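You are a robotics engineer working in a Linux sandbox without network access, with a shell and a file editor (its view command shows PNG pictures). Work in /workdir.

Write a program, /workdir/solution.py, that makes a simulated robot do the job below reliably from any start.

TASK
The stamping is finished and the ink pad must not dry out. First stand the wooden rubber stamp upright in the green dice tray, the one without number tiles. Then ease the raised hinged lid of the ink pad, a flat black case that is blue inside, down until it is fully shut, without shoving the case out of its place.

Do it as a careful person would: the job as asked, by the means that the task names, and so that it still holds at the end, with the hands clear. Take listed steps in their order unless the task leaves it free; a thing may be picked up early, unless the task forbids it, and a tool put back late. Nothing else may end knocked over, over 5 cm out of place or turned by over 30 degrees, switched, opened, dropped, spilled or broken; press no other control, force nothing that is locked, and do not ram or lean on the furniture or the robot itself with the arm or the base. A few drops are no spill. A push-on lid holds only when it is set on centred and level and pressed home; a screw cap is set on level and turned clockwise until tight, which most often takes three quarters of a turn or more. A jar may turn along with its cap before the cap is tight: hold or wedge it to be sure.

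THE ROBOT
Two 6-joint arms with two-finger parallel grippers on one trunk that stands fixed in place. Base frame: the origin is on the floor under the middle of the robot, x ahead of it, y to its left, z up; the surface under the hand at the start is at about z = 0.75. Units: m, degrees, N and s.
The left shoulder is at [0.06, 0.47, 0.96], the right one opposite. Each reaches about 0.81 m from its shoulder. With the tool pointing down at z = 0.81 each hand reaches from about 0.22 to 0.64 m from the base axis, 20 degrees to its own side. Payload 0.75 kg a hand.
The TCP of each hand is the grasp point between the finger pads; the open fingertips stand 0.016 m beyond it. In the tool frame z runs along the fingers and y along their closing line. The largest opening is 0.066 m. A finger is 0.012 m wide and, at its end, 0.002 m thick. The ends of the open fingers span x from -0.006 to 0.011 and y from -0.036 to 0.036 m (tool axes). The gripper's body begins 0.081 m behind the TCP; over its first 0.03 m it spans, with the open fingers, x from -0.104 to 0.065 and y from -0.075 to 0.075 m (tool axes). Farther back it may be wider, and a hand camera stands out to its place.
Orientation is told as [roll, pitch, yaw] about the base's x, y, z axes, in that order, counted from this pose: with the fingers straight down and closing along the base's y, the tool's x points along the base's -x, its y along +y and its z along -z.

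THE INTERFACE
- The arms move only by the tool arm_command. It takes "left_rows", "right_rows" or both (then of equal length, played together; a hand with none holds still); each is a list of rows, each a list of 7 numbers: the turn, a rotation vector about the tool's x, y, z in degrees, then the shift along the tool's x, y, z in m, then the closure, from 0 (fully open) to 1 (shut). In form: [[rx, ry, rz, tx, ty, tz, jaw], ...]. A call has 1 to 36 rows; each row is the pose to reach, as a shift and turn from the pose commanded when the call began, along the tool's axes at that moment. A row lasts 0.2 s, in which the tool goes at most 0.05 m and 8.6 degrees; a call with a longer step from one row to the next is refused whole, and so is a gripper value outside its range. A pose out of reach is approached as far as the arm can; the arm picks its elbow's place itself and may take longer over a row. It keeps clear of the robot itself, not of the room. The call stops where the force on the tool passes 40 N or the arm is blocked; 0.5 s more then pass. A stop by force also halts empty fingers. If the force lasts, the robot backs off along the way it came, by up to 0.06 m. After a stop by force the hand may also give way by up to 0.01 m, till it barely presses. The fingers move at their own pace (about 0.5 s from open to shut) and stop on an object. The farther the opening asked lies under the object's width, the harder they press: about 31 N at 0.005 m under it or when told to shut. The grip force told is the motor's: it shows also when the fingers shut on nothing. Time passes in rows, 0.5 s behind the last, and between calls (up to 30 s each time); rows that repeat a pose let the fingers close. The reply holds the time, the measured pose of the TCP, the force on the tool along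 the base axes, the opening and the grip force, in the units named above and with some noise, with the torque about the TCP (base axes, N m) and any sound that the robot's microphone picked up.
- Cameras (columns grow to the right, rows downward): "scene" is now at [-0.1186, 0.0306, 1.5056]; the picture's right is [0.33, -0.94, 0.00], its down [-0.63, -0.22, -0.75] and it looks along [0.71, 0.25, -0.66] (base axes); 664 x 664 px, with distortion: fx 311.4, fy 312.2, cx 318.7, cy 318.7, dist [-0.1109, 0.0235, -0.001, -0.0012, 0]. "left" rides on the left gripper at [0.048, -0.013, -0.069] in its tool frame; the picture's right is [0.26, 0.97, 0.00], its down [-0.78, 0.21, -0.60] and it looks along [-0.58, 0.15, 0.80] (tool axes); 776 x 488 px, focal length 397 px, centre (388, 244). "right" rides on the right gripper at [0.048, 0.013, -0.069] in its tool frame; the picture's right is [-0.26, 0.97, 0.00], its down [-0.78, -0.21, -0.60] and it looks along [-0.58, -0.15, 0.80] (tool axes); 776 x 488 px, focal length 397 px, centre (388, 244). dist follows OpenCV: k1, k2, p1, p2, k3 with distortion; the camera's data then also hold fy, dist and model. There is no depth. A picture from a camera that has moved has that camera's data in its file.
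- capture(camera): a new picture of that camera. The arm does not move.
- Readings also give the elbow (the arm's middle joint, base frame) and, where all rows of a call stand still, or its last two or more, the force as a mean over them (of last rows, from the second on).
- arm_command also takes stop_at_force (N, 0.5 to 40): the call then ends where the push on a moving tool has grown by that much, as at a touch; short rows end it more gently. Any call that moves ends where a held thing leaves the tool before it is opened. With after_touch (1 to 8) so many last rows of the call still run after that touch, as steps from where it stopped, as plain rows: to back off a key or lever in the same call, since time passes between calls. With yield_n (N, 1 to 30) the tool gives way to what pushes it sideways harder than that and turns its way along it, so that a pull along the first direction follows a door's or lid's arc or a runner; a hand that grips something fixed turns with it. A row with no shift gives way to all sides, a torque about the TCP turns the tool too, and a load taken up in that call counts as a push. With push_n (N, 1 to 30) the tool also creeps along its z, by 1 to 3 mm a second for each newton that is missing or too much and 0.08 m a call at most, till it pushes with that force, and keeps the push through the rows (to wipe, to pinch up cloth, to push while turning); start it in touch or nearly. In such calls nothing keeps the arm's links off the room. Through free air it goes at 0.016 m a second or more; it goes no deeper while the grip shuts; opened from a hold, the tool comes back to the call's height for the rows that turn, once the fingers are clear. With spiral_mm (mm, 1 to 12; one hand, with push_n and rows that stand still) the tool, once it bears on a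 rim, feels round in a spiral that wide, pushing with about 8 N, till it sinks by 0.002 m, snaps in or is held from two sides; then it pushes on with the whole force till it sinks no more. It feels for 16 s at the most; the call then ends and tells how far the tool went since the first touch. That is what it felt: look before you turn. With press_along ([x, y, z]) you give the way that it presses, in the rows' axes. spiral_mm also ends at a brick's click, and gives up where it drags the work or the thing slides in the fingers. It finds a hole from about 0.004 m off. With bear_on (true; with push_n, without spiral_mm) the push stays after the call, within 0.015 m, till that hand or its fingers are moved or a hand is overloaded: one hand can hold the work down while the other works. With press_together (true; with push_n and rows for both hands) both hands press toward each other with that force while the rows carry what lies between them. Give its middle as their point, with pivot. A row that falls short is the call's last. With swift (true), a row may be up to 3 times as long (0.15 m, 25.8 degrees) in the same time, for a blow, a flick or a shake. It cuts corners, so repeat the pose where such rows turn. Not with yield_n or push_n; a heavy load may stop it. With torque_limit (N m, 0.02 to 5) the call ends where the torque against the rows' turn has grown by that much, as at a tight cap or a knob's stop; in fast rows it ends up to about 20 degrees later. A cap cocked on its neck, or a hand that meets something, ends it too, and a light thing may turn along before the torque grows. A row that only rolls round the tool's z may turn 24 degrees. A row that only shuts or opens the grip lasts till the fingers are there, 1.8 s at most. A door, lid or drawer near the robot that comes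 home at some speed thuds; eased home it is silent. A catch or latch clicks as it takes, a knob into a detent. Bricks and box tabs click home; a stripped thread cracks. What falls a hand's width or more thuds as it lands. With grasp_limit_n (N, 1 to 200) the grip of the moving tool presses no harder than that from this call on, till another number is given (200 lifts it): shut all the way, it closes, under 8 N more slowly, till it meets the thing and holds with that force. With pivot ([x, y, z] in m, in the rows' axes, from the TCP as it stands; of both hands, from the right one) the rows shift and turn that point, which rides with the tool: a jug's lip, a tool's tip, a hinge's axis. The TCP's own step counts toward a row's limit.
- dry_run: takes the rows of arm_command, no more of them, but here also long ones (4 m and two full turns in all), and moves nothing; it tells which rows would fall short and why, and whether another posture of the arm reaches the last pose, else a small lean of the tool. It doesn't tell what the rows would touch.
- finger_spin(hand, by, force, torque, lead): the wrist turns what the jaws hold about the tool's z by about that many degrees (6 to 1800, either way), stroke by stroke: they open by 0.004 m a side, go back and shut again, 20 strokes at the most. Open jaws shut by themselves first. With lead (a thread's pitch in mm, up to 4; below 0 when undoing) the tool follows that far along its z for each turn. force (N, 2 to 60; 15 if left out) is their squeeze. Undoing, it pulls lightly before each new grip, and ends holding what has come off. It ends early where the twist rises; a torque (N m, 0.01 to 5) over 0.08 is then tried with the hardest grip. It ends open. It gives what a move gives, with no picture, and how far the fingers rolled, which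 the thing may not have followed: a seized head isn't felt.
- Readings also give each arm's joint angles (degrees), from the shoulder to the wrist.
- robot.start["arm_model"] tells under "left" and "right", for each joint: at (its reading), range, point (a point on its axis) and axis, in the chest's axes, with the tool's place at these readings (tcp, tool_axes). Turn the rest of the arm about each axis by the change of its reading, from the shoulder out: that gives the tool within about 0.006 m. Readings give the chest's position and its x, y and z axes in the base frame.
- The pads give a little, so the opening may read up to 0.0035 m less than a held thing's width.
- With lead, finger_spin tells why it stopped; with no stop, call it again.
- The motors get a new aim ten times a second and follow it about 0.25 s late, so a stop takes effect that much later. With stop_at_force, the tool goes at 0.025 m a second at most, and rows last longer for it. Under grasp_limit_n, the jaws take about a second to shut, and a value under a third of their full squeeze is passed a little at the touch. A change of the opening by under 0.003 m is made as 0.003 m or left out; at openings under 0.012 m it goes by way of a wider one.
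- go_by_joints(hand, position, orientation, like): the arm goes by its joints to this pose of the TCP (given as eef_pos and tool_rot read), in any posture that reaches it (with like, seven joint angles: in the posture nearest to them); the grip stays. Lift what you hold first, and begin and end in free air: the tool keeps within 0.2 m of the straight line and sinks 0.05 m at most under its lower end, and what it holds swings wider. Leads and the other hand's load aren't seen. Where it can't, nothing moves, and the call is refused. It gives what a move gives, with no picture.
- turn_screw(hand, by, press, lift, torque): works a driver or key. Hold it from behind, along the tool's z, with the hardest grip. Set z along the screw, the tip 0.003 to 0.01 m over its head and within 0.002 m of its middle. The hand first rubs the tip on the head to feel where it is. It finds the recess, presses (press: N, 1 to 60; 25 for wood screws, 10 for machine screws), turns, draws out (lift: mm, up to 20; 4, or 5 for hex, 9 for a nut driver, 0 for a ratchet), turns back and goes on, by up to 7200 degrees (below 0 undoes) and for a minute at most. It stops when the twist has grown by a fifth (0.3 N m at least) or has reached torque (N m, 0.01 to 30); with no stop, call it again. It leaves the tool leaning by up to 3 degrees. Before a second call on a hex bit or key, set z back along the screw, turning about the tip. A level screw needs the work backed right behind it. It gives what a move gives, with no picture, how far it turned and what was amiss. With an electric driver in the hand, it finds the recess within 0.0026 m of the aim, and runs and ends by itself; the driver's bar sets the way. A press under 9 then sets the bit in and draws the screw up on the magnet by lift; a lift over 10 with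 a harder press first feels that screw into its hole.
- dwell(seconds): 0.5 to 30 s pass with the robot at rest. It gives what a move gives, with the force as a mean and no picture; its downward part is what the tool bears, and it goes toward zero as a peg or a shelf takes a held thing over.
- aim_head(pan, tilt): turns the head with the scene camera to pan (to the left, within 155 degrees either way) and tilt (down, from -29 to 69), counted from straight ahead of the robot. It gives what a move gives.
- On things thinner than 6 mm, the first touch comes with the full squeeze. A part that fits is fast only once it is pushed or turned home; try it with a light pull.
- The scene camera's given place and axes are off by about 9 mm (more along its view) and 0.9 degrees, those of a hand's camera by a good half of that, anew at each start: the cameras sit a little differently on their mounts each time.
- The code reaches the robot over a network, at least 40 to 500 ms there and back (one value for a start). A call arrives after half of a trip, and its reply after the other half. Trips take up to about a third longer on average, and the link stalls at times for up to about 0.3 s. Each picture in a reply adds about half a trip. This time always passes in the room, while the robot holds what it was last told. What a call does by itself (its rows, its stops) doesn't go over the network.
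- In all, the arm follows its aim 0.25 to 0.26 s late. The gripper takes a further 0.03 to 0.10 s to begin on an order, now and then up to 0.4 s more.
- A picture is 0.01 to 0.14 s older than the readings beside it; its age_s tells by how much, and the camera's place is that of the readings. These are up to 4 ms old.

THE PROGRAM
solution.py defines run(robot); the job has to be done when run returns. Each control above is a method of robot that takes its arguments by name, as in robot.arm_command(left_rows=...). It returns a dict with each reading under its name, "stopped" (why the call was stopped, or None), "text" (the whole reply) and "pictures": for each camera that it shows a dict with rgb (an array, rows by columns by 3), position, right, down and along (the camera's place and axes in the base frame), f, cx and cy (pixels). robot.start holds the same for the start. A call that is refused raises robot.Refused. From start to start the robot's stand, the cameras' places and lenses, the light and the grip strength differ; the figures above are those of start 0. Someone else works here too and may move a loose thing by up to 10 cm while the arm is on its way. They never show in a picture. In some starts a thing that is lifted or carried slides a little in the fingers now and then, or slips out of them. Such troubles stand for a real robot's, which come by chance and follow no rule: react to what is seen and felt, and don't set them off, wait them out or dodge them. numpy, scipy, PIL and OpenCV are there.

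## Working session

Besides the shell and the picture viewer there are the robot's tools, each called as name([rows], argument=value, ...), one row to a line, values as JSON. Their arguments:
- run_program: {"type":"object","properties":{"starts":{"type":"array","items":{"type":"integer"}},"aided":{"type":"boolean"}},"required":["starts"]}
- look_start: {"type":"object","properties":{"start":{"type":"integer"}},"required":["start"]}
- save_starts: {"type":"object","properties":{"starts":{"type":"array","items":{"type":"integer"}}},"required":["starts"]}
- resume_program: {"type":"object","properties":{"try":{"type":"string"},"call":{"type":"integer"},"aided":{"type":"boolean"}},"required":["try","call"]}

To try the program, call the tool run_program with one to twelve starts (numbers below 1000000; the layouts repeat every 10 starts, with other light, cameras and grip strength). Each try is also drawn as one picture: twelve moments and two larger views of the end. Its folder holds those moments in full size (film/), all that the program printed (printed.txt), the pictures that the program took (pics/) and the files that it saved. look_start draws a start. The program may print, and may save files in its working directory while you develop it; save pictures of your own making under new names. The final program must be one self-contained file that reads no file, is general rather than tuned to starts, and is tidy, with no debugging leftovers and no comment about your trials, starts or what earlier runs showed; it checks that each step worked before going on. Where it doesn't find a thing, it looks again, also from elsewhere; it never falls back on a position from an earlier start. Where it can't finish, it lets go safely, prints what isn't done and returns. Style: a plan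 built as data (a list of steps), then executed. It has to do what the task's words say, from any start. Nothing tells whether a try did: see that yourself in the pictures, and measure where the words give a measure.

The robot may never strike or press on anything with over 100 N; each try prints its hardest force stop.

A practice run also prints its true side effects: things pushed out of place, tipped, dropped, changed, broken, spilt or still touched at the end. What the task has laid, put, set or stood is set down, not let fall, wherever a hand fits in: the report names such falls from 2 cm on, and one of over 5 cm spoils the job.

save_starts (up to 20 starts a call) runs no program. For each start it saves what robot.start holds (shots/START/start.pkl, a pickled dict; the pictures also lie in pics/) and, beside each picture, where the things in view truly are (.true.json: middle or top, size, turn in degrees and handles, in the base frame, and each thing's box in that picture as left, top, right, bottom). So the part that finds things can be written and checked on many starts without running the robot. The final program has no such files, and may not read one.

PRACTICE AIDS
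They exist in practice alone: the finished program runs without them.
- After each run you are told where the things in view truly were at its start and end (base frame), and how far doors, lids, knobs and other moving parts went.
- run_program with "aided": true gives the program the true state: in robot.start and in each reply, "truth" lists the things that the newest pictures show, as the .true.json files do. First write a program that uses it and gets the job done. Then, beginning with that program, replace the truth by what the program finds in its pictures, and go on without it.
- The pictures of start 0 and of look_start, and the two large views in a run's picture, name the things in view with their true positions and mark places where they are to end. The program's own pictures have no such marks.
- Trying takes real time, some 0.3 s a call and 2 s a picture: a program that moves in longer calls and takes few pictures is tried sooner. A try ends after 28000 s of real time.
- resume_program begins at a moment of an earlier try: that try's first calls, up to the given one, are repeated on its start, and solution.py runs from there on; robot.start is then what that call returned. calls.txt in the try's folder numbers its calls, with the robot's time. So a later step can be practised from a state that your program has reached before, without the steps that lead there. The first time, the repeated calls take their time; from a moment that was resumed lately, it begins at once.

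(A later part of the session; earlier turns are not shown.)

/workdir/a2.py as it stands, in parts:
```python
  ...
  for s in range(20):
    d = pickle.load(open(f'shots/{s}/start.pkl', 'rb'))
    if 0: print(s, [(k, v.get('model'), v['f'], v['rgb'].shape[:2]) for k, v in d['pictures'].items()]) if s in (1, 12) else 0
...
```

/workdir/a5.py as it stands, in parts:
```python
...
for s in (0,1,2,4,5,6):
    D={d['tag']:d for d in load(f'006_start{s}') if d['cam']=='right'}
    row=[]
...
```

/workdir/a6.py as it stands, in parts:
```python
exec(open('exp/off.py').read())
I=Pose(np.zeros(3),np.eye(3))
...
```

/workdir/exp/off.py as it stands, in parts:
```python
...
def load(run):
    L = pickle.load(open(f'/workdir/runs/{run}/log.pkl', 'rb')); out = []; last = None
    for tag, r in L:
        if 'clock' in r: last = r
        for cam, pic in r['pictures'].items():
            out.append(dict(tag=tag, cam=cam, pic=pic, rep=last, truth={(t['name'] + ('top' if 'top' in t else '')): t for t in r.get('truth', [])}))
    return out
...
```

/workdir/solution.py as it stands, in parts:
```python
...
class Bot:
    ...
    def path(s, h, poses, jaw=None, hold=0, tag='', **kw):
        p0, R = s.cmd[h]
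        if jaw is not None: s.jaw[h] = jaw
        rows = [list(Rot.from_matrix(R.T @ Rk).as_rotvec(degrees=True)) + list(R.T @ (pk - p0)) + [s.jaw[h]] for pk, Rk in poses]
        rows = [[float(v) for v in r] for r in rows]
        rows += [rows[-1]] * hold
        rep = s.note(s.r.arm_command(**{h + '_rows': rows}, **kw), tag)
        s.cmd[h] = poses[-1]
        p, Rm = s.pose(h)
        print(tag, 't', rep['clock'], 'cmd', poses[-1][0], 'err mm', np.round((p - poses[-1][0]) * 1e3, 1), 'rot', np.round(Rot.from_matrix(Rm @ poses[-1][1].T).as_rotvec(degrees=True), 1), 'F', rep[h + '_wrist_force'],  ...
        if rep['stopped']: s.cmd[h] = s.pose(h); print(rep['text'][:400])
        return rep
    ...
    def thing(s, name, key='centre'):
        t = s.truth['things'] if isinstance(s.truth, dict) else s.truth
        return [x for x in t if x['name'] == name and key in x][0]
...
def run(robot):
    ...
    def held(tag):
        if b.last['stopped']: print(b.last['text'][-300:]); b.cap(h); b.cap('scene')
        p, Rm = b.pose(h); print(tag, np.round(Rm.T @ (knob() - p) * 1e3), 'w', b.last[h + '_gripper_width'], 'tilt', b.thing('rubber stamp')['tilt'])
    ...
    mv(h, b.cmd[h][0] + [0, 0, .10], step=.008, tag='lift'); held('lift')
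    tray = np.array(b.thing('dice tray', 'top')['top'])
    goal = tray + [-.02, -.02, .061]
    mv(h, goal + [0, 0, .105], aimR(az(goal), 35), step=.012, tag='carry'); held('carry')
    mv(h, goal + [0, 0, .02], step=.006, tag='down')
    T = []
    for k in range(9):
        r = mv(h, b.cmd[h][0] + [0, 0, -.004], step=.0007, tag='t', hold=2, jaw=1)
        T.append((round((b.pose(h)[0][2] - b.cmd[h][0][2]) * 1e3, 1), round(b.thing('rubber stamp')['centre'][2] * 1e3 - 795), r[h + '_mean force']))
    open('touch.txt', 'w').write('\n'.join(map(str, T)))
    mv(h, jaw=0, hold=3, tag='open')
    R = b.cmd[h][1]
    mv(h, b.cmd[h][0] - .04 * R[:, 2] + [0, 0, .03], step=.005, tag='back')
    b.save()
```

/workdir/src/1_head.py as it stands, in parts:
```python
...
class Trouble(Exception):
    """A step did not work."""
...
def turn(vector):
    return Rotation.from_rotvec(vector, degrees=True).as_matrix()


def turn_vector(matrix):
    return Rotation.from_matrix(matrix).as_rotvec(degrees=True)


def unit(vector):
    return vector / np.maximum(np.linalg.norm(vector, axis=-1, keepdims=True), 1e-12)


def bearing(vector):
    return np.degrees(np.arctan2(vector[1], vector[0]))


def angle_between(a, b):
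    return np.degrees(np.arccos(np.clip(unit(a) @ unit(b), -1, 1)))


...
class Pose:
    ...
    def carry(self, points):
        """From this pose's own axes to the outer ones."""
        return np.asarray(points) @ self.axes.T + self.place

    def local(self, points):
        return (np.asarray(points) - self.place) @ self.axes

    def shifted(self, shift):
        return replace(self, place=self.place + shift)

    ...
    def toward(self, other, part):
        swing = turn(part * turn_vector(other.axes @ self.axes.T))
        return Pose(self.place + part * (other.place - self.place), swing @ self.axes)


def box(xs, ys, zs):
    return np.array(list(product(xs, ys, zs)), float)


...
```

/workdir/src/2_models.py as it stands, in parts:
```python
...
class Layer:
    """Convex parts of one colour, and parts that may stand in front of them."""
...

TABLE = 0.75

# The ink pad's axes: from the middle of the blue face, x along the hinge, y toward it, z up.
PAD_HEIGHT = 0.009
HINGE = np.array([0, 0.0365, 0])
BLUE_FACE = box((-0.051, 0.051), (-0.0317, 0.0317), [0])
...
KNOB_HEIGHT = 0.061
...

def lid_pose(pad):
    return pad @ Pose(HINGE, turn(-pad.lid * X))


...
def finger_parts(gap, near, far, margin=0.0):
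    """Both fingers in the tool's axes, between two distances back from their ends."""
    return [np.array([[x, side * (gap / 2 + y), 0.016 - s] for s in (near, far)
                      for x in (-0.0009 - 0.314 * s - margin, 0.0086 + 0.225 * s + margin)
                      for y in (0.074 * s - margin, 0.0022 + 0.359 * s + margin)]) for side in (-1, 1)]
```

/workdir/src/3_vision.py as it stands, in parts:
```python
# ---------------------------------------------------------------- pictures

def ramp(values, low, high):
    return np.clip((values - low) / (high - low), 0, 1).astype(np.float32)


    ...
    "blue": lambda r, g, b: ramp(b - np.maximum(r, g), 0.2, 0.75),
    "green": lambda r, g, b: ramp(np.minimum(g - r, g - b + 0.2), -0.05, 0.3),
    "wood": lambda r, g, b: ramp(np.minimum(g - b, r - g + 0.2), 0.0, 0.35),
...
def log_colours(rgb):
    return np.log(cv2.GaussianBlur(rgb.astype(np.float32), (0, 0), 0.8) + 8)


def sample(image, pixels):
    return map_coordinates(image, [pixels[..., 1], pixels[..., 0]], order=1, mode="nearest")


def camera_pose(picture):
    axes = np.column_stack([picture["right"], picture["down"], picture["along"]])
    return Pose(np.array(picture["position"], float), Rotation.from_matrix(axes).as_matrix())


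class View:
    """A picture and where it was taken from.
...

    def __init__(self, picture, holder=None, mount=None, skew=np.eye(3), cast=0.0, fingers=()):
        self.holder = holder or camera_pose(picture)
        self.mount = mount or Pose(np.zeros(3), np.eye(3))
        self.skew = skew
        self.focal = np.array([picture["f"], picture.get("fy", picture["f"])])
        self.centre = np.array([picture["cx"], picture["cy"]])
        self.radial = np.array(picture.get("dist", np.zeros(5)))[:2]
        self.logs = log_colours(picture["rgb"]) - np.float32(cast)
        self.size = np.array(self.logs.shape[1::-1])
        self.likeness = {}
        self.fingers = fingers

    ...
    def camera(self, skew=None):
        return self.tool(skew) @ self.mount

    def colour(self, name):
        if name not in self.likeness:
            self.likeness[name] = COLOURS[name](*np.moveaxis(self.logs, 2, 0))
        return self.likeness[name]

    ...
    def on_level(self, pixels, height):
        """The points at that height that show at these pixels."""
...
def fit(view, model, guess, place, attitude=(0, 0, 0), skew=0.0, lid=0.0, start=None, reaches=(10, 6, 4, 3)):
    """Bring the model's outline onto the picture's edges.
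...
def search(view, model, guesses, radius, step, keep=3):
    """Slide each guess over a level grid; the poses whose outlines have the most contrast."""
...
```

View /workdir/view/m.png

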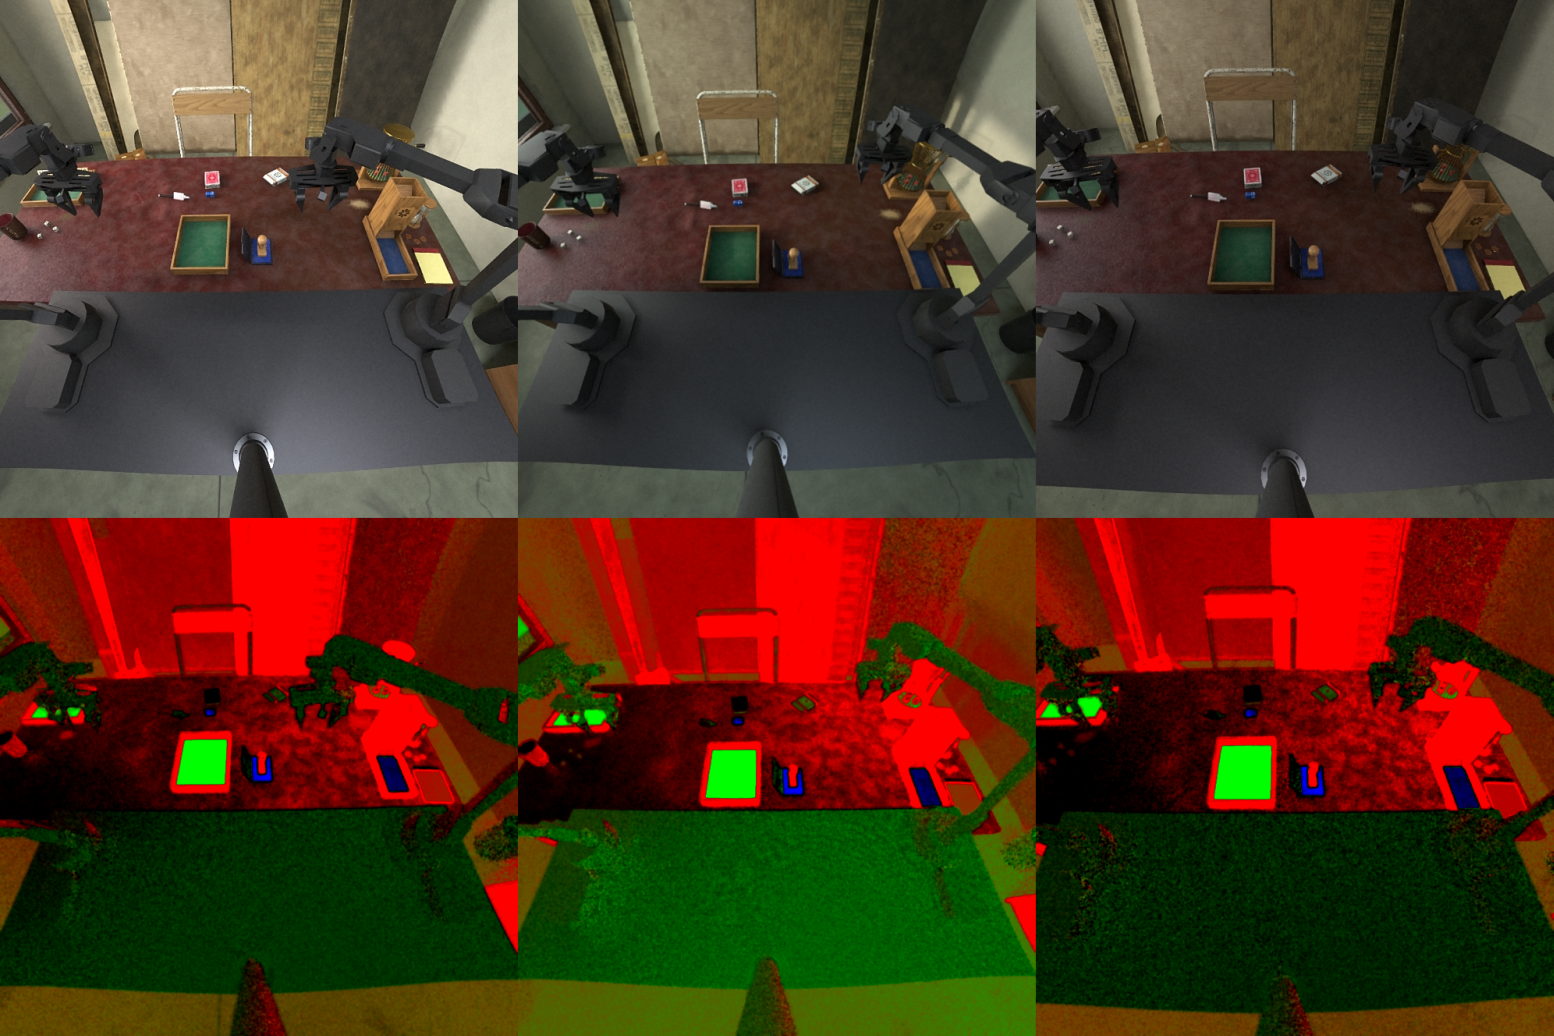

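```bash
cd /workdir && python3 - <<'E'
s=open('src/2_models.py').read()
s=s.replace('''def lid_pose(pad):''','''# The tray's axes: from the middle of its green floor, x along its longer side, z up.
TRAY_HEIGHT = 0.006
TRAY_FLOOR = np.array([0.216, 0.166])


def lid_pose(pad):''')
s=s.rstrip()+'''


def fingertips(hand):
    tips, roots = finger_parts(WIDEST, 0, 0.026), finger_parts(WIDEST, 0.024, 0.05, 0.001)
    return [Layer("grey", [hand.carry(part) for part in tips], [hand.carry(part) for part in roots])]


'''
s=s.replace("TABLE = 0.75\n","TABLE = 0.75\nWIDEST = 0.066  # the gripper's opening\n")
open('src/2_models.py','w').write(s)
s=open('src/1_head.py').read()
s=s.replace('''def box(xs''','''ORIGIN = Pose(np.zeros(3), np.eye(3))


def box(xs''',1)
open('src/1_head.py','w').write(s)
s=open('src/3_vision.py').read()
s=s.replace("holder=None, mount=None,","holder=None, mount=ORIGIN,").replace("mount or Pose(np.zeros(3), np.eye(3))","mount")
s=s.replace('''"green": lambda r, g, b: ramp(np.minimum(g - r, g - b + 0.2), -0.05, 0.3)''','''"green": lambda r, g, b: ramp(np.minimum(g - r, g - b + 0.2), 0.05, 0.35)''')
s=s.replace('''def sample(image''','''def colour_cast(logs):
    """The tint of pixels that are grey on the whole."""
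    logs = logs.reshape(-1, 3)
    return np.median(logs - logs[:, 1:2], 0)


def sample(image''')
s=s.rstrip()+'''


def patches(view, colour, height, size):
    """Level rectangles of that colour and about that size, the best first, with their pixels."""
    mask = cv2.morphologyEx((view.colour(colour) > 0.55).astype(np.uint8), cv2.MORPH_CLOSE, np.ones((5, 5), np.uint8))
    found = []
    for contour in cv2.findContours(mask, cv2.RETR_EXTERNAL, cv2.CHAIN_APPROX_NONE)[0]:
        if cv2.contourArea(contour) < 40:
            continue
        middle, sides, yaw = cv2.minAreaRect(view.on_level(contour[:, 0], height)[:, :2].astype(np.float32))
        if sides[0] < sides[1]:
            sides, yaw = sides[::-1], yaw + 90
        mismatch = np.abs(np.log(np.maximum(sides, 1e-3) / np.asarray(size))).max()
        if mismatch < 0.35:
            found.append((mismatch, Pose(np.array([*middle, height]), turn(((yaw + 90) % 180 - 90) * Z))))
    return [pose for _, pose in sorted(found, key=lambda entry: entry[0])]


def share_of(view, image, part):
    """The mean of the image over the unhidden pixels of a convex part."""
    region = (view.mask([part]) > 0) & (view.hidden == 0)
    return float(image[region].mean()) if region.any() else 0.0


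def has_tiles(view, tray):
    """Number tiles show as pale patches in a tray or along its rim."""
    half = TRAY_FLOOR / 2 + 0.01
    space = tray.carry(box((-half[0], half[0]), (-half[1], half[1]), (0, 0.05)))
    darkest = view.logs.min(2)
    pale = (darkest > np.median(darkest) + 1.0) & (np.ptp(view.logs, axis=2) < 0.4)
    return share_of(view, pale, space) > 0.04


'''
s=s.replace("the best first, with their pixels","the best first")
open('src/3_vision.py','w').write(s)
E
cat > src/4_arm.py <<'E'
# ---------------------------------------------------------------- the arm

FINGERS_DOWN = np.diag([-1.0, 1.0, -1.0])
SHOULDERS = {"left": np.array([0.06, 0.47, 0.96]), "right": np.array([0.06, -0.47, 0.96])}
ROW_TIME = 0.2
ROWS_A_CALL = 36
TURN_A_ROW = 6.0


def leaning(heading, lean):
    """Tool axes with the fingers pointing down and leaning toward that heading."""
    return turn(heading * Z) @ turn(-lean * Y) @ FINGERS_DOWN


class Arm:
    """One arm and its camera. Poses have the places that the arm reads and true attitudes."""

    def __init__(self, robot, side):
        self.robot, self.side = robot, side
        self.shoulder = SHOULDERS[side]
        self.reading = robot.start
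        self.commanded = self.measured
        self.gap = WIDEST
        self.skew = np.eye(3)
        self.told_mount = self.measured.inverse @ camera_pose(robot.start["pictures"][side])
        self.mount = self.told_mount
        self.cast = 0.0

    def read(self, name):
        return self.reading[f"{self.side}_{name}"]

    @property
    def measured(self):
        axes = Rotation.from_euler("xyz", self.read("tool_rot"), degrees=True).as_matrix() @ FINGERS_DOWN
        return Pose(np.array(self.read("eef_pos"), float), axes)

    @property
    def pose(self):
        """Where the hand is."""
        return Pose(self.measured.place, self.skew @ self.measured.axes)

    @property
    def aim(self):
        """Where the hand was last told to go."""
        return Pose(self.commanded.place, self.skew @ self.commanded.axes)

    def heading_to(self, place):
        return bearing(place - self.shoulder)

    def steps(self, waypoints, speed):
        poses = [self.commanded]
        for waypoint in waypoints:
            start, end = poses[-1], Pose(waypoint.place, self.skew.T @ waypoint.axes)
            count = int(np.ceil(max(np.linalg.norm(end.place - start.place) / (speed * ROW_TIME),
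                                    np.linalg.norm(turn_vector(end.axes @ start.axes.T)) / TURN_A_ROW, 1)))
            poses += [start.toward(end, k / count) for k in range(1, count + 1)]
        return poses[1:]

    def rows(self, poses):
        changes = [self.commanded.inverse @ pose for pose in poses]
        rows = [[*turn_vector(change.axes), *change.place, 1 - self.gap / WIDEST] for change in changes]
        return {f"{self.side}_rows": np.array(rows).tolist()}

    def move(self, *waypoints, speed=0.1, hold=0):
        poses = self.steps(waypoints, speed)
        poses += poses[-1:] * hold
        for first in range(0, len(poses), ROWS_A_CALL):
            part = poses[first:first + ROWS_A_CALL]
            self.reading = self.robot.arm_command(**self.rows(part))
            self.commanded = part[-1]
            if self.reading["stopped"]:
                self.commanded = self.measured
                raise Trouble(f"the arm stopped: {self.reading['stopped']}")

    def settle(self):
        """Let the soft joints creep to rest, and count further moves from there."""
        for _ in range(8):
            before = self.measured.place
            self.reading = self.robot.dwell(seconds=1.0)
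            if np.linalg.norm(self.measured.place - before) < 0.0003:
                break
        self.commanded = self.measured

    def reach(self, *waypoints, speed=0.1, within=0.004):
        self.move(*waypoints, speed=speed)
        self.settle()
        for _ in range(2):
            if np.linalg.norm(self.measured.place - waypoints[-1].place) > within:
                self.move(waypoints[-1], speed=min(speed, 0.01))
                self.settle()

    def set_gap(self, gap):
        self.gap = gap
        self.move(self.aim, hold=3)

    def picture(self):
        return self.robot.capture(camera=self.side)["pictures"][self.side]

    def look(self):
        picture = self.picture()
        return View(picture, camera_pose(picture) @ self.told_mount.inverse, self.mount, self.skew, self.cast,
                    finger_parts(self.read("gripper_width"), 0, 0.06))

    def viewpoint(self, target, distance, axes):
        """The pose from which the camera has the target in its clear view above the fingers."""
        return Pose(target - axes @ self.mount.carry(distance * unit(np.array([0, -0.24, 1]))), axes)

    def calibrate(self, pictures):
        """Find how the camera really sits, and its tint, from the open fingers in these pictures."""
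        view = View(pictures[0], ORIGIN, self.told_mount)
        on_fingers = view.mask(finger_parts(WIDEST, 0.012, 0.05, -0.003)) > 0
        cast = colour_cast(np.vstack([log_colours(picture["rgb"])[on_fingers] for picture in pictures]))
        view.likeness["grey"] = np.mean([View(picture, cast=cast).colour("grey") for picture in pictures], 0)
        depths = [ORIGIN.shifted(depth * Z) for depth in np.linspace(-0.014, 0.014, 15)]
        matches = [fit(view, fingertips, ORIGIN, place=0.005, attitude=0.3, start=start, reaches=(8, 5, 3))
                   for start in search(view, fingertips, depths, radius=0.012, step=0.001)]
        best = max(matches, key=lambda match: match.support)
        if best.support < 0.75:
            raise Trouble("the fingers do not stand out in the hand camera's pictures")
        self.mount, self.cast = best.pose.inverse @ self.told_mount, cast


E
cat > src/5_job.py <<'E'
# ---------------------------------------------------------------- the job

CLEAR_HEIGHT = TABLE + 0.16  # the TCP passes over the stamp, the lid and the tray at this height
KNOB_IN_HAND = np.array([0.003, 0, 0.002])
APPROACH = unit(np.array([-0.4, 0, 0.92]))  # in the tool's axes; keeps the stamp in the camera's view
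GRIP_LEAN = 35.0
FINGERTIP = np.array([0.004, 0, 0.016])

TAB_REACH = 0.0775
LOWERING_SLOPE = 62.0
# The lower fingertip's way while the lid rests on it: out from the hinge, up from it, speed.
# It leaves the lid between the case's front edge and the end of the tab.
LOWERING = [(0.0625, 0.0256, 0.002), (0.0672, 0.0135, 0.0015), (0.0700, 0.0065, 0.001),
            (0.0742, 0.0015, 0.001), (0.0780, -0.0030, 0.001), (0.0880, -0.0030, 0.002)]


def best_of(matches, support, count):
    good = [match for match in matches if match.support >= support and match.count >= count]
    return max(good, key=lambda match: match.support * match.count, default=None)


class Job:
    """What is known of the things, and the steps that act on them."""

    def __init__(self, robot):
        self.robot = robot
        self.arms = {side: Arm(robot, side) for side in SHOULDERS}
        self.arm = None
        self.tray = self.pad = self.stamp = None
        self.held = None  # the stamp's pose in the tool's axes
        self.finger_pictures = []

    # -------- looking round

    def spread_arms(self):
        for arm in self.arms.values():
            arm.move(Pose(np.array([0.30, np.sign(arm.shoulder[1]) * 0.40, TABLE + 0.33]), FINGERS_DOWN))

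    def head_view(self):
        picture = self.robot.capture(camera="scene")["pictures"]["scene"]
        return View(picture, cast=colour_cast(log_colours(picture["rgb"])))

    def scan(self, finder, name):
        """Turn the head from place to place till the finder sees its thing."""
        for pan, tilt in ((0, 55), (20, 50), (-20, 50), (0, 40), (45, 45), (-45, 45)):
            self.robot.aim_head(pan=pan, tilt=tilt)
            found = finder(self.head_view())
            if found:
                return found
        raise Trouble(f"the head camera does not show {name}")

    @staticmethod
    def tray_in(view):
        trays = patches(view, "green", TABLE + TRAY_HEIGHT, TRAY_FLOOR)
        return next((tray for tray in trays if not has_tiles(view, tray)), None)

    @staticmethod
    def pad_in(view):
        guesses = [Pose(patch.place, patch.axes @ turn(flip * Z), 110.0) for flip in (0, 180)
                   for patch in patches(view, "blue", TABLE + PAD_HEIGHT, np.ptp(BLUE_FACE, axis=0)[:2])]
        best = best_of([fit(view, ink_pad, guess, (0.005, 0.005, 0), (0, 0, 4), lid=10, reaches=(4, 3, 3))
                        for guess in guesses], support=0.4, count=15)
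        return best and best.pose

    def survey(self):
        self.tray = self.scan(self.tray_in, "the plain green tray")
        self.pad = self.scan(self.pad_in, "the open ink pad")
        self.arm = self.arms["right" if self.pad.axes[1, 1] > 0 else "left"]  # the side that the lid faces

    def calibrate(self):
        arm = self.arm
        for _ in range(3):
            number = len(self.finger_pictures)
            place = self.pad.place + np.sign(arm.shoulder[1]) * (0.14 + 0.02 * (number % 3)) * Y - 0.06 * X
            self.travel(Pose(np.array([*place[:2], CLEAR_HEIGHT]), leaning(17 * (number % 5) - 25, 0)), rest=False)
            self.finger_pictures.append(arm.picture())
        arm.calibrate(self.finger_pictures)

    def travel(self, goal, rest=True):
        """Go to a pose by a way that passes over everything near the pad and the tray."""
        arm = self.arm
        over = [pose.shifted(max(CLEAR_HEIGHT - pose.place[2], 0) * Z) for pose in (arm.aim, goal)]
        arm.move(over[0], speed=0.05)
        arm.move(over[1], hold=2)
        if rest:
            arm.reach(goal, speed=0.03)

    def look_down_on(self, target, heading, distance=0.25):
        self.travel(self.arm.viewpoint(target, distance, leaning(heading, 0)))
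        return self.arm.look()

    def locate_pad(self, view, radius, lids):
        """Fit the whole ink pad; as it lies level, this also tells the hand's true attitude."""
        guesses = [Pose(self.pad.place, turn(yaw * Z) @ self.pad.axes, lid) for yaw in (-6, 0, 6) for lid in lids]
        starts = search(view, ink_pad, guesses, radius, step=0.004, keep=4)
        best = best_of([fit(view, ink_pad, replace(start, axes=self.pad.axes), 0.02, (0, 0, 1.5), skew=4, lid=15,
                            reaches=(14, 10, 6, 4, 3)) for start in starts], support=0.6, count=100)
        if best:
            self.pad, self.arm.skew = best.pose, best.skew
        return best

    def find_pad(self):
        for distance, radius, swing in ((0.20, 0.05, 0), (0.28, 0.14, 0), (0.28, 0.14, 30), (0.28, 0.14, -30)):
            heading = (bearing(self.pad.axes[:, 0]) + 90) % 180 - 90 + swing
            view = self.look_down_on(self.pad.carry([0, 0.02, 0.03]), heading, distance)
            if self.locate_pad(view, radius, (self.pad.lid, 0, 80, 110, 140)):
                return
        raise Trouble("the hand camera does not show the ink pad")

    # -------- the stamp

    def locate_stamp(self, view, guesses, radius, step, attitude):
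        starts = search(view, rubber_stamp, guesses, radius, step, keep=4)
        best = best_of([fit(view, rubber_stamp, start, 0.012, attitude) for start in starts], support=0.7, count=35)
        return best and best.pose

    def stamp_near(self, view, spot):
        standing = [Pose(np.array([*spot[:2], self.pad.place[2] + KNOB_HEIGHT]), turn(yaw * Z))
                    for yaw in range(0, 180, 15)]
        return self.locate_stamp(view, standing, 0.10, 0.004, (2, 2, 8))

    def find_stamp(self):
        likely = self.stamp.place if self.stamp else self.pad.place
        around = [likely + shift for shift in (0.12 * X, -0.12 * X, 0.12 * Y, -0.12 * Y)]
        for spot in (likely, self.pad.place, self.tray.place, *around):
            spot = np.array([*spot[:2], TABLE + 0.03])
            stamp = self.stamp_near(self.look_down_on(spot, self.arm.heading_to(spot)), spot)
            if stamp:
                self.stamp = stamp
                return
        raise Trouble("the hand camera does not show the stamp")

    def grip_stamp(self):
        arm = self.arm
        axes = leaning(arm.heading_to(self.stamp.place), GRIP_LEAN)

        def short_of_knob(distance):
            return Pose(self.stamp.place - axes @ (KNOB_IN_HAND + distance * APPROACH), axes)

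        def look_again(radius):
            guesses = [self.stamp.shifted(rise * radius * Z) for rise in (-0.3, 0, 0.3)]
            stamp = self.locate_stamp(arm.look(), guesses, radius, radius / 12, 3)
            if not stamp:
                raise Trouble("the stamp is no longer where it was seen")
            self.stamp = replace(self.stamp, place=stamp.place)

        self.travel(short_of_knob(0.08))
        look_again(0.03)
        arm.set_gap(0.054)
        arm.reach(short_of_knob(0.03), speed=0.02)
        look_again(0.012)
        arm.reach(short_of_knob(0), speed=0.01, within=0.0015)
        look_again(0.008)
        if np.linalg.norm(arm.pose.place - short_of_knob(0).place) > 0.002:
            arm.reach(short_of_knob(0), speed=0.003, within=0.0015)
        self.held = arm.pose.inverse @ self.stamp
        arm.set_gap(0)
        self.check_grip()

    def check_grip(self):
        if not 0.018 < self.arm.read("gripper_width") < 0.036:
            raise Trouble("the stamp's knob is not between the fingers")

    def standing_at(self, foot):
        """The hand's pose that has the held stamp stand upright on that point."""
        arm = self.arm
        axes = leaning(arm.heading_to(foot), GRIP_LEAN)
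        up = axes @ self.held.axes[:, 2]
        axes = turn(unit(np.cross(up, Z)) * angle_between(up, Z)) @ axes
        return Pose(foot + KNOB_HEIGHT * Z - axes @ self.held.place, axes)

    def spot_in_tray(self):
        """A point of the tray's floor, well clear of its rim, a little toward the arm."""
        toward_arm = np.clip(self.tray.local(self.arm.shoulder)[:2], -0.025, 0.025)
        return self.tray.carry([*toward_arm, self.pad.place[2] - TABLE - PAD_HEIGHT])

    def carry_stamp(self):
        arm = self.arm
        foot_height = self.pad.place[2] + TAB_REACH + 0.02
        arm.move(arm.aim.shifted((foot_height + KNOB_HEIGHT - self.stamp.place[2]) * Z), speed=0.04)
        self.check_grip()
        self.tray = self.tray_in(self.head_view()) or self.tray
        arm.move(self.standing_at(np.array([*self.spot_in_tray()[:2], foot_height])), speed=0.06, hold=4)
        self.check_grip()

    def feel_down(self, depth):
        """Sink in small steps till the hand stalls; then take most of the weight off again."""
        arm = self.arm
        heights, forces = [], []
        for _ in range(int(depth / 0.004) + 3):
            arm.move(arm.aim.shifted(-0.004 * Z), speed=0.0035, hold=2)
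            heights.append(arm.measured.place[2])
            forces.append(arm.read("mean force")[2])
            stalled = sum(height - heights[-1] < 0.002 for height in heights[:-1])
            if stalled >= 3 or stalled == 2 and forces[-1] - forces[-3] > 1.5:
                arm.move(arm.aim.shifted((heights[-1] - arm.aim.place[2] - 0.004) * Z), speed=0.01)
                return
        raise Trouble("the stamp does not come to stand on anything")

    def set_stamp_down(self):
        arm = self.arm
        spot = self.spot_in_tray()
        arm.reach(self.standing_at(spot + 0.022 * Z), speed=0.03)
        self.check_grip()
        self.feel_down(0.04)
        self.check_grip()
        self.stamp = arm.pose @ self.held
        self.let_go()

    def let_go(self):
        arm = self.arm
        arm.set_gap(0.054)
        self.held = None
        arm.move(arm.aim.shifted(0.03 * Z - 0.04 * arm.aim.axes[:, 2]), speed=0.025)
        arm.set_gap(WIDEST)

    def check_stamp(self):
        self.find_stamp()
        inside = np.abs(self.tray.local(self.stamp.place)[:2]) < TRAY_FLOOR / 2 - 0.02
        if not inside.all() or angle_between(self.stamp.axes[:, 2], Z) > 10:
            raise Trouble("the stamp does not stand upright in the tray")

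    # -------- the lid

    def at_lid(self, out, up, slope, aside=0.0):
        """The hand's pose with its fingers sloping down toward the hinge, closing across it.

        The point `aside` in front of the middle between the fingertips lies `out` and `up` from the hinge.
        """
        axes = self.pad.axes @ turn((90 - slope) * X) @ FINGERS_DOWN
        point = self.pad.carry(HINGE + [0, -out, up]) + aside * axes[:, 1]
        if self.pad.axes[0, 0] < 0:  # keep the camera on the robot's side
            axes = axes @ turn(180 * Z)
        return Pose(point - axes @ FINGERTIP, axes)

    def astride(self, lid, depth=0.012):
        """The hand's pose with the lid's edge midway between the fingers, that deep."""
        slope = np.interp(lid, (55, 111, 150), (LOWERING_SLOPE, 90, 115))
        tab, fingers = np.radians([lid + 3.5, slope])
        return self.at_lid(TAB_REACH * np.cos(tab) - depth * np.cos(fingers),
                           TAB_REACH * np.sin(tab) - depth * np.sin(fingers), slope)

    def track_pad(self, lids):
        """Refit the ink pad from close by, where only a part of it shows."""
        view = self.arm.look()
        matches = [fit(view, ink_pad, replace(self.pad, lid=lid), 0.003, skew=0.8, lid=6, reaches=(24, 14, 10, 6, 4, 3))
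                   for lid in lids]
        best = best_of(matches, support=0.65, count=100)
        if best:
            self.pad, self.arm.skew = best.pose, best.skew
        return best

    def straddle_lid(self):
        arm = self.arm
        if self.pad.lid < 15:
            return
        arm.reach(self.astride(self.pad.lid, depth=-0.03), speed=0.04)
        if not self.track_pad([self.pad.lid]):
            raise Trouble("the ink pad is no longer where it was seen")
        arm.set_gap(0.036)
        arm.reach(self.astride(self.pad.lid, depth=-0.008), speed=0.01, within=0.002)
        arm.reach(self.astride(self.pad.lid), speed=0.006, within=0.002)
        arm.set_gap(0.028)

    def swing_lid(self, start, end, speed):
        self.arm.reach(*[self.astride(lid) for lid in np.linspace(start, end, int(abs(end - start) / 5) + 2)[1:]],
                       speed=speed, within=0.002)

    def tip_lid(self):
        """The upper finger pushes the lid till its own weight lays it on the lower one."""
        arm = self.arm
        if self.pad.lid < 15:
            return
        self.swing_lid(self.pad.lid, 62, 0.004)
        if not self.track_pad([62, 70, 78]):
            raise Trouble("the lid has not come along with the fingers")
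        arm.set_gap(0.018)
        self.swing_lid(62, 40, 0.0025)
        self.track_pad([32, 38, 44])

    def lower_lid(self):
        arm = self.arm
        if self.pad.lid < 15:
            return
        for gap in (0.022, 0.026, 0.030, 0.034):  # so that the upper finger ends above the shut lid
            arm.set_gap(gap)
        arm.settle()
        self.track_pad([24, 29, 34])
        for out, up, speed in LOWERING:
            arm.move(self.at_lid(out, up, LOWERING_SLOPE, arm.read("gripper_width") / 2), speed=speed)
        arm.move(self.at_lid(0.11, 0.03, LOWERING_SLOPE, arm.gap / 2), speed=0.015)
        arm.set_gap(WIDEST)
        self.pad = replace(self.pad, lid=0.0)

    def check_lid(self):
        self.find_pad()
        if self.pad.lid > 8:
            raise Trouble("the lid is not shut")

    # -------- getting clear

    def withdraw(self):
        """Let go of everything, without letting it fall, and lift the hand."""
        arm = self.arm
        if not arm:
            return
        arm.settle()
        if self.held:
            self.stamp = arm.pose @ self.held
            if arm.read("gripper_width") > 0.01:
                self.feel_down(arm.pose.place[2] - TABLE)
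            self.let_go()
        self.travel(arm.aim.shifted(max(CLEAR_HEIGHT + 0.05 - arm.aim.place[2], 0) * Z), rest=False)
        arm.set_gap(WIDEST)


E
cat > src/6_plan.py <<'E'
# ---------------------------------------------------------------- the plan

@dataclass(frozen=True)
class Step:
    name: str
    action: object  # raises Trouble where its own check fails
    back_to: str = ""  # the step to go on from after trouble; by default this one


def make_plan(job):
    return [
        Step("move the arms out of the view", job.spread_arms),
        Step("find the tray and the ink pad", job.survey),
        Step("calibrate the hand camera", job.calibrate),
        Step("measure the ink pad", job.find_pad),
        Step("find the stamp", job.find_stamp),
        Step("grip the stamp", job.grip_stamp, back_to="find the stamp"),
        Step("carry the stamp over the tray", job.carry_stamp, back_to="find the stamp"),
        Step("stand the stamp in the tray", job.set_stamp_down, back_to="find the stamp"),
        Step("see that the stamp stands in the tray", job.check_stamp, back_to="find the stamp"),
        Step("find the lid", job.find_pad),
        Step("put a finger on each side of the lid", job.straddle_lid, back_to="find the lid"),
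        Step("tip the lid onto the lower finger", job.tip_lid, back_to="find the lid"),
        Step("ease the lid down", job.lower_lid, back_to="find the lid"),
        Step("see that the lid is shut", job.check_lid, back_to="find the lid"),
        Step("move the hand clear", job.withdraw),
    ]


def execute(plan, recover, troubles, setbacks=8):
    """Run the steps, going back after trouble; returns those that are left undone."""
    names = [step.name for step in plan]
    position = 0
    while position < len(plan) and setbacks >= 0:
        step = plan[position]
        try:
            step.action()
            position += 1
        except troubles as trouble:
            print(f"Could not {step.name}: {trouble}")
            position, setbacks = names.index(step.back_to or step.name), setbacks - 1
            try:
                recover()
            except troubles as second:
                print(f"Could not get clear: {second}")
    return names[position:]


def run(robot):
    job = Job(robot)
    undone = execute(make_plan(job), job.withdraw, (Trouble, robot.Refused))
    print("Not done: " + "; ".join(undone) if undone else "The stamp stands in the tray and the ink pad is shut.")
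E
cat > exp/dbg.py <<'E'


# ======== debugging wrapper (practice only)
import pickle, sys, traceback
np.set_printoptions(precision=1, suppress=True, linewidth=160)
LOG = []; OUT = []; NOW = {'truth': {}, 'step': '', 'clock': 0}
def say(*a): OUT.append(' '.join(map(str, a)))
def T(name): return NOW['truth'].get(name, {})
class Spy:
    def __init__(s, robot): s.r = robot; s.Refused = robot.Refused; s.start = robot.start; s.keep('start', {}, robot.start)
    def keep(s, name, kw, rep):
        for t in rep.get('truth') or []:
            n = t['name'] + ('top' if 'top' in t else ''); old = NOW['truth'].get(n)
            if old and n in ('dice tray', 'ink pad') and np.abs(np.subtract(old['centre'], t['centre'])).max() > .004: print('# MOVED', NOW['step'], n, old['centre'], t['centre'], t['yaw'])
            if old and n == 'rubber stamp' and not NOW.get('job', lambda: None)() and np.abs(np.subtract(old['centre'], t['centre'])).max() > .006: print('# stamp', NOW['step'], t['centre'], t['yaw'], t['tilt'])
            NOW['truth'][n] = t
        NOW['clock'] = rep.get('clock', NOW['clock'])
        rep = dict(rep); rep['pictures'] = {k: dict(v, rgb=cv2.imencode('.png', v['rgb'], [cv2.IMWRITE_PNG_COMPRESSION, 1])[1]) for k, v in rep.get('pictures', {}).items()}
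        LOG.append(('call', NOW['step'], name, kw, rep))
        if rep.get('heard'): print('# heard', NOW['step'], rep['heard'], NOW['clock'])
        if name in ('arm_command', 'dwell') and 'lid' in NOW['step']: say('   ', name[:5], NOW['clock'], 'lid', T('ink pad lid').get('now'), T('ink pad').get('centre'), T('ink pad').get('yaw'), rep['right_eef_pos'], rep['right_gripper_width'])
    def __getattr__(s, name):
        def call(**kw):
            rep = getattr(s.r, name)(**kw); s.keep(name, kw, rep); return rep
        return call
_best_of = best_of
def best_of(matches, support, count):
    b = _best_of(matches, support, count); who = sys._getframe(1).f_code.co_name
    m = b or max(matches, key=lambda m: m.support, default=None)
    if m:
        t = T('rubber stamp').get('handles', [None])[0] if 'stamp' in who else T('ink pad').get('centre') and np.add(T('ink pad')['centre'], [0, 0, .003])
        say(' ', who, 'OK' if b else 'FAIL', 'sup %.2f n %d' % (m.support, m.count), 'off', None if t is None else (m.pose.place - t) * 1e3, 'rot', turn_vector(m.pose.axes), 'skew', turn_vector(m.skew), 'lid %.1f' % m.pose.lid, T('ink pad lid').get('now'), 'others', [round(x.support, 2) for x in matches])
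        LOG.append(('fit', NOW['step'], who, dict(place=m.pose.place, axes=m.pose.axes, lid=m.pose.lid, skew=m.skew, support=m.support, count=m.count, ok=bool(b)), None))
    return b
_make_plan = make_plan
def make_plan(job):
    NOW['job'] = lambda: job.held
    def wrap(step):
        def action():
            NOW['step'] = step.name; say('==', step.name, NOW['clock'], T('rubber stamp').get('centre'), T('rubber stamp').get('tilt'))
            try: step.action()
            except Trouble as e: say('TROUBLE', e); raise
            finally:
                if 'calibrate' in step.name:
                    a = job.arm; say('  mount', (a.mount.place - a.told_mount.place) * 1e3, a.cast * 100, 'tray', job.tray.place * 1e3, T('dice traytop').get('top'))
                    LOG.append(('cal', '', '', dict(mount=(a.mount.place, a.mount.axes), told=(a.told_mount.place, a.told_mount.axes), cast=a.cast), None))
        return replace(step, action=action)
    return [wrap(s) for s in _make_plan(job)]
_run = run
def run(robot):
    try: _run(Spy(robot))
    except Exception: print(traceback.format_exc()[-900:])
    finally:
        pickle.dump(LOG, open('log2.pkl', 'wb')); open('dbg.txt', 'w').write('\n'.join(OUT) + '\n')
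E
cat > build.sh <<'E'
#!/bin/bash
# build.sh [dbg [extra.py]]
cd /workdir; cat src/[1-9]_*.py > solution.py
[ "$1" = dbg ] && cat exp/dbg.py >> solution.py
[ -n "$2" ] && cat $2 >> solution.py
python3 -m py_compile solution.py && wc -l solution.py
E
chmod +x build.sh; ./build.sh dbg
cat > a11.py <<'E'
exec(open('exp/off.py').read()); exec(open('src/4_arm.py').read()); exec(open('src/5_job.py').read())
pics=[(s,[d for d in load(f'006_start{s}') if d['tag']=='survey'][0]['pic']) for s in (0,1,2,4,5,6)]+[(s,pickle.load(open(f'shots/{s}/start.pkl','rb'))['pictures']['scene']) for s in range(20)]
for s,p in pics:
    v=View(p,cast=colour_cast(log_colours(p['rgb']))); t=Job.tray_in(v); q=Job.pad_in(v)
    print(s,[(np.round(x.place[:2],2),has_tiles(v,x)) for x in patches(v,'green',.756,TRAY_FLOOR)], t and round(bearing(t.axes[:,0])), '|', len(patches(v,'blue',.759,(.102,.063))), q and (np.round(q.place[:2],3),round(bearing(q.axes[:,0])),round(q.lid)))
E
python3 a11.py
```

```text
949 solution.py
0 [(array([0.41, 0.17]), False)] 0 | 1 (array([ 0.373, -0.048]), 2, 114)
1 [(array([0.36, 0.12]), False)] 0 | 2 (array([ 0.32 , -0.091]), 0, 113)
2 [(array([0.4 , 0.09]), False)] 0 | 1 (array([ 0.361, -0.116]), 2, 109)
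4 [(array([0.41, 0.19]), False)] 0 | 1 (array([ 0.373, -0.025]), 1, 113)
5 [(array([0.37, 0.13]), False)] 0 | 1 (array([ 0.329, -0.084]), 1, 111)
6 [(array([0.4 , 0.09]), False)] 0 | 1 (array([ 0.362, -0.123]), 1, 110)
0 [(array([0.41, 0.16]), False)] 0 | 2 (array([ 0.374, -0.053]), 1, 113)
1 [(array([0.36, 0.12]), False)] 0 | 2 (array([ 0.32 , -0.092]), 1, 113)
2 [(array([0.4 , 0.09]), False)] 0 | 1 (array([ 0.363, -0.116]), 2, 109)
3 [(array([0.42, 0.12]), False)] 0 | 1 (array([ 0.374, -0.096]), 0, 112)
4 [(array([0.41, 0.19]), False), (array([0.73, 0.89]), False)] 0 | 1 (array([ 0.367, -0.024]), 1, 112)
5 [(array([0.37, 0.13]), False)] 1 | 1 (array([ 0.329, -0.085]), 1, 111)
6 [(array([0.4 , 0.09]), False)] 0 | 1 (array([ 0.362, -0.122]), 1, 110)
7 [(array([0.4 , 0.12]), False)] -1 | 1 (array([ 0.359, -0.097]), 0, 113)
8 [(array([0.41, 0.16]), False)] 0 | 1 (array([ 0.366, -0.047]), 0, 111)
9 [(array([0.35, 0.12]), False)] 0 | 1 (array([ 0.315, -0.095]), 0, 113)
10 [(array([0.39, 0.18]), False)] 1 | 1 (array([ 0.352, -0.032]), 1, 112)
11 [(array([0.37, 0.13]), False), (array([0.69, 0.84]), False)] -1 | 1 (array([ 0.326, -0.087]), 1, 111)
12 [(array([0.4 , 0.06]), False)] 1 | 1 (array([ 0.367, -0.15 ]), 1, 113)
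13 [(array([0.4 , 0.11]), False)] 1 | 1 (array([ 0.366, -0.099]), 0, 113)
14 [(array([0.42, 0.17]), False)] 0 | 1 (array([ 0.381, -0.045]), 1, 112)
15 [(array([0.37, 0.12]), False)] 0 | 1 (array([ 0.332, -0.09 ]), 1, 111)
16 [(array([0.42, 0.07]), False)] 1 | 1 (array([ 0.382, -0.142]), 1, 112)
17 [(array([0.41, 0.12]), False)] 0 | 1 (array([ 0.365, -0.088]), 1, 110)
18 [(array([0.44, 0.16]), False)] 0 | 1 (array([ 0.401, -0.052]), 0, 114)
19 [(array([0.38, 0.13]), False)] 0 | 1 (array([ 0.336, -0.093]), 1, 114)
```

```bash
cd /workdir
python3 - <<'E'
s=open('/workdir/src/5_job.py').read()
s=s.replace("""        self.finger_pictures = []
""","""        self.head_error = np.zeros(3)  # what the head camera's places lack
        self.finger_pictures = []
""",1)
s=s.replace('''    @staticmethod
    def tray_in(view):
        trays = patches(view, "green", TABLE + TRAY_HEIGHT, TRAY_FLOOR)
        return next((tray for tray in trays if not has_tiles(view, tray)), None)
''','''    def tray_in(self, view):
        trays = patches(view, "green", TABLE + TRAY_HEIGHT, TRAY_FLOOR)
        return next((tray.shifted(self.head_error) for tray in trays if not has_tiles(view, tray)), None)
''')
s=s.replace('''    # -------- the stamp
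''','''    def measure_pad(self):
        """The pad is seen by both cameras, which ties the head's places to the hand's."""
        from_head = self.pad.place
        self.find_pad()
        self.head_error = self.pad.place - from_head
        self.tray = self.tray.shifted(self.head_error)

    # -------- the stamp
''')
s=s.replace("self.tray.carry([*toward_arm, self.pad.place[2] - TABLE - PAD_HEIGHT])","self.tray.carry([*toward_arm, 0])")
open('/workdir/src/5_job.py','w').write(s)
s=open('/workdir/src/6_plan.py').read()
s=s.replace('Step("measure the ink pad", job.find_pad)','Step("measure the ink pad", job.measure_pad)')
open('/workdir/src/6_plan.py','w').write(s)
E
./build.sh dbg
```

```text
956 solution.py
```

run_program(starts=[0,1], aided=true)

```text
start 0: the program ran to its end; ended at 382 s after 201 calls; force stops 0; side effects: none; picture: runs/008_start0/film.png
truly, at the start (base frame, m): rubber stamp middle [0.37, -0.04, 0.801], turned 0.0 degrees; dice tray top [0.4, 0.17, 0.756], turned -2.0 degrees; ink pad lid middle [0.37, 0.014, 0.792], turned to 111.3 degrees (shut 0.0, open 150.0); dice tray middle [0.4, 0.17, 0.769], turned 0.0 degrees; ink pad middle [0.37, -0.04, 0.756], turned 0.0 degrees; blue die middle [0.662, 0.158, 0.759], turned -85.0 degrees; blue die middle [0.661, 0.177, 0.759], turned -82.0 degrees; pen cap middle [0.65, 0.274, 0.756], turned 77.0 degrees; folded card leaf middle [0.651, 0.303, 0.764], turned to 0.6 degrees (shut -50.0, open 120.0); dice tower middle [0.38, -0.51, 0.865], turned -90.0 degrees; folded card middle [0.658, 0.301, 0.75], turned -104.0 degrees; black sketch pen middle [0.659, 0.331, 0.755], turned 77.0 degrees
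truly, at the end (base frame, m): rubber stamp middle [0.383, 0.16, 0.795], turned 8.0 degrees; dice tray top [0.4, 0.17, 0.756], turned -2.0 degrees; ink pad lid middle [0.371, -0.037, 0.764], turned to -0.0 degrees (shut 0.0, open 150.0); ink pad middle [0.371, -0.037, 0.756], turned 1.0 degrees; dice tray middle [0.4, 0.17, 0.769], turned 0.0 degrees; blue die middle [0.662, 0.158, 0.759], turned -85.0 degrees; blue die middle [0.661, 0.177, 0.759], turned -82.0 degrees; card box right tab middle [0.724, -0.106, 0.76], turned to 80.0 degrees (shut 90.0, open 95.0); card box tongue middle [0.744, -0.086, 0.769], turned to -7.0 degrees (shut 0.0, open 95.0); card box flap middle [0.743, -0.085, 0.758], turned to 37.0 degrees (shut 0.0, open 90.0)
truly, parts that move: ink pad lid turns from 0 (shut) to 150 (open) degrees: 111.3 at the start, -0 to 111.3 on the way, -0 at the end; folded card leaf turns from -50 (shut) to 120 (open) degrees: 0.6 at the start, 0.6 to 0.6 on the way, 0.6 at the end; card box right tab turns from 90 (shut) to 95 (open) degrees: 80 at the start, 80 to 80 on the way, 80 at the end; card box tongue turns from 0 (shut) to 95 (open) degrees: -7 at the start, -7 to -7 on the way, -7 at the end; card box flap turns from 0 (shut) to 90 (open) degrees: 37 at the start, 37 to 37 on the way, 37 at the end
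# heard ease the lid down thud 345.8
The stamp stands in the tray and the ink pad is shut.

start 1: the program ran to its end; ended at 391 s after 197 calls; force stops 0; side effects: none; picture: runs/008_start1/film.png
truly, at the start (base frame, m): rubber stamp middle [0.32, -0.09, 0.801], turned 0.0 degrees; dice tray top [0.35, 0.12, 0.756], turned -2.0 degrees; ink pad lid middle [0.32, -0.036, 0.792], turned to 111.3 degrees (shut 0.0, open 150.0); dice tray middle [0.35, 0.12, 0.769], turned 0.0 degrees; dice tower middle [0.33, -0.56, 0.865], turned -90.0 degrees; ink pad middle [0.32, -0.09, 0.756], turned 0.0 degrees; blue die middle [0.611, 0.127, 0.759], turned -82.0 degrees; blue die middle [0.612, 0.108, 0.759], turned -85.0 degrees; pen cap middle [0.6, 0.224, 0.756], turned 77.0 degrees; card box tongue middle [0.694, -0.136, 0.769], turned to -7.0 degrees (shut 0.0, open 95.0); folded card leaf middle [0.601, 0.253, 0.764], turned to 0.6 degrees (shut -50.0, open 120.0); card box middle [0.724, -0.177, 0.76], turned -144.0 degrees; folded card middle [0.608, 0.251, 0.75], turned -104.0 degrees; black sketch pen middle [0.609, 0.281, 0.755], turned 77.0 degrees; dice cage middle [0.71, -0.644, 0.901], turned to 0.0 degrees (shut 0.0, open 180.0)
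truly, at the end (base frame, m): rubber stamp middle [0.337, 0.101, 0.795], turned 8.0 degrees; dice tray top [0.35, 0.12, 0.756], turned -2.0 degrees; ink pad lid middle [0.32, -0.086, 0.764], turned to -0.0 degrees (shut 0.0, open 150.0); ink pad middle [0.32, -0.086, 0.756], turned 1.0 degrees; dice tray middle [0.35, 0.12, 0.769], turned 0.0 degrees; blue die middle [0.612, 0.108, 0.759], turned -85.0 degrees; blue die middle [0.611, 0.127, 0.759], turned -82.0 degrees; card box right tab middle [0.674, -0.156, 0.76], turned to 80.0 degrees (shut 90.0, open 95.0); card box tongue middle [0.694, -0.136, 0.769], turned to -7.0 degrees (shut 0.0, open 95.0)
truly, parts that move: ink pad lid turns from 0 (shut) to 150 (open) degrees: 111.3 at the start, -0 to 111.3 on the way, -0 at the end; card box tongue turns from 0 (shut) to 95 (open) degrees: -7 at the start, -7 to -7 on the way, -7 at the end; folded card leaf turns from -50 (shut) to 120 (open) degrees: 0.6 at the start, 0.6 to 0.6 on the way, 0.6 at the end; dice cage turns from 0 (shut) to 180 (open) degrees: 0 at the start, 0 to 0 on the way, 0 at the end; card box right tab turns from 90 (shut) to 95 (open) degrees: 80 at the start, 80 to 80 on the way, 80 at the end; card box flap turns from 0 (shut) to 90 (open) degrees: 37 at the start, 37 to 37 on the way, 37 at the end
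The stamp stands in the tray and the ink pad is shut.
```

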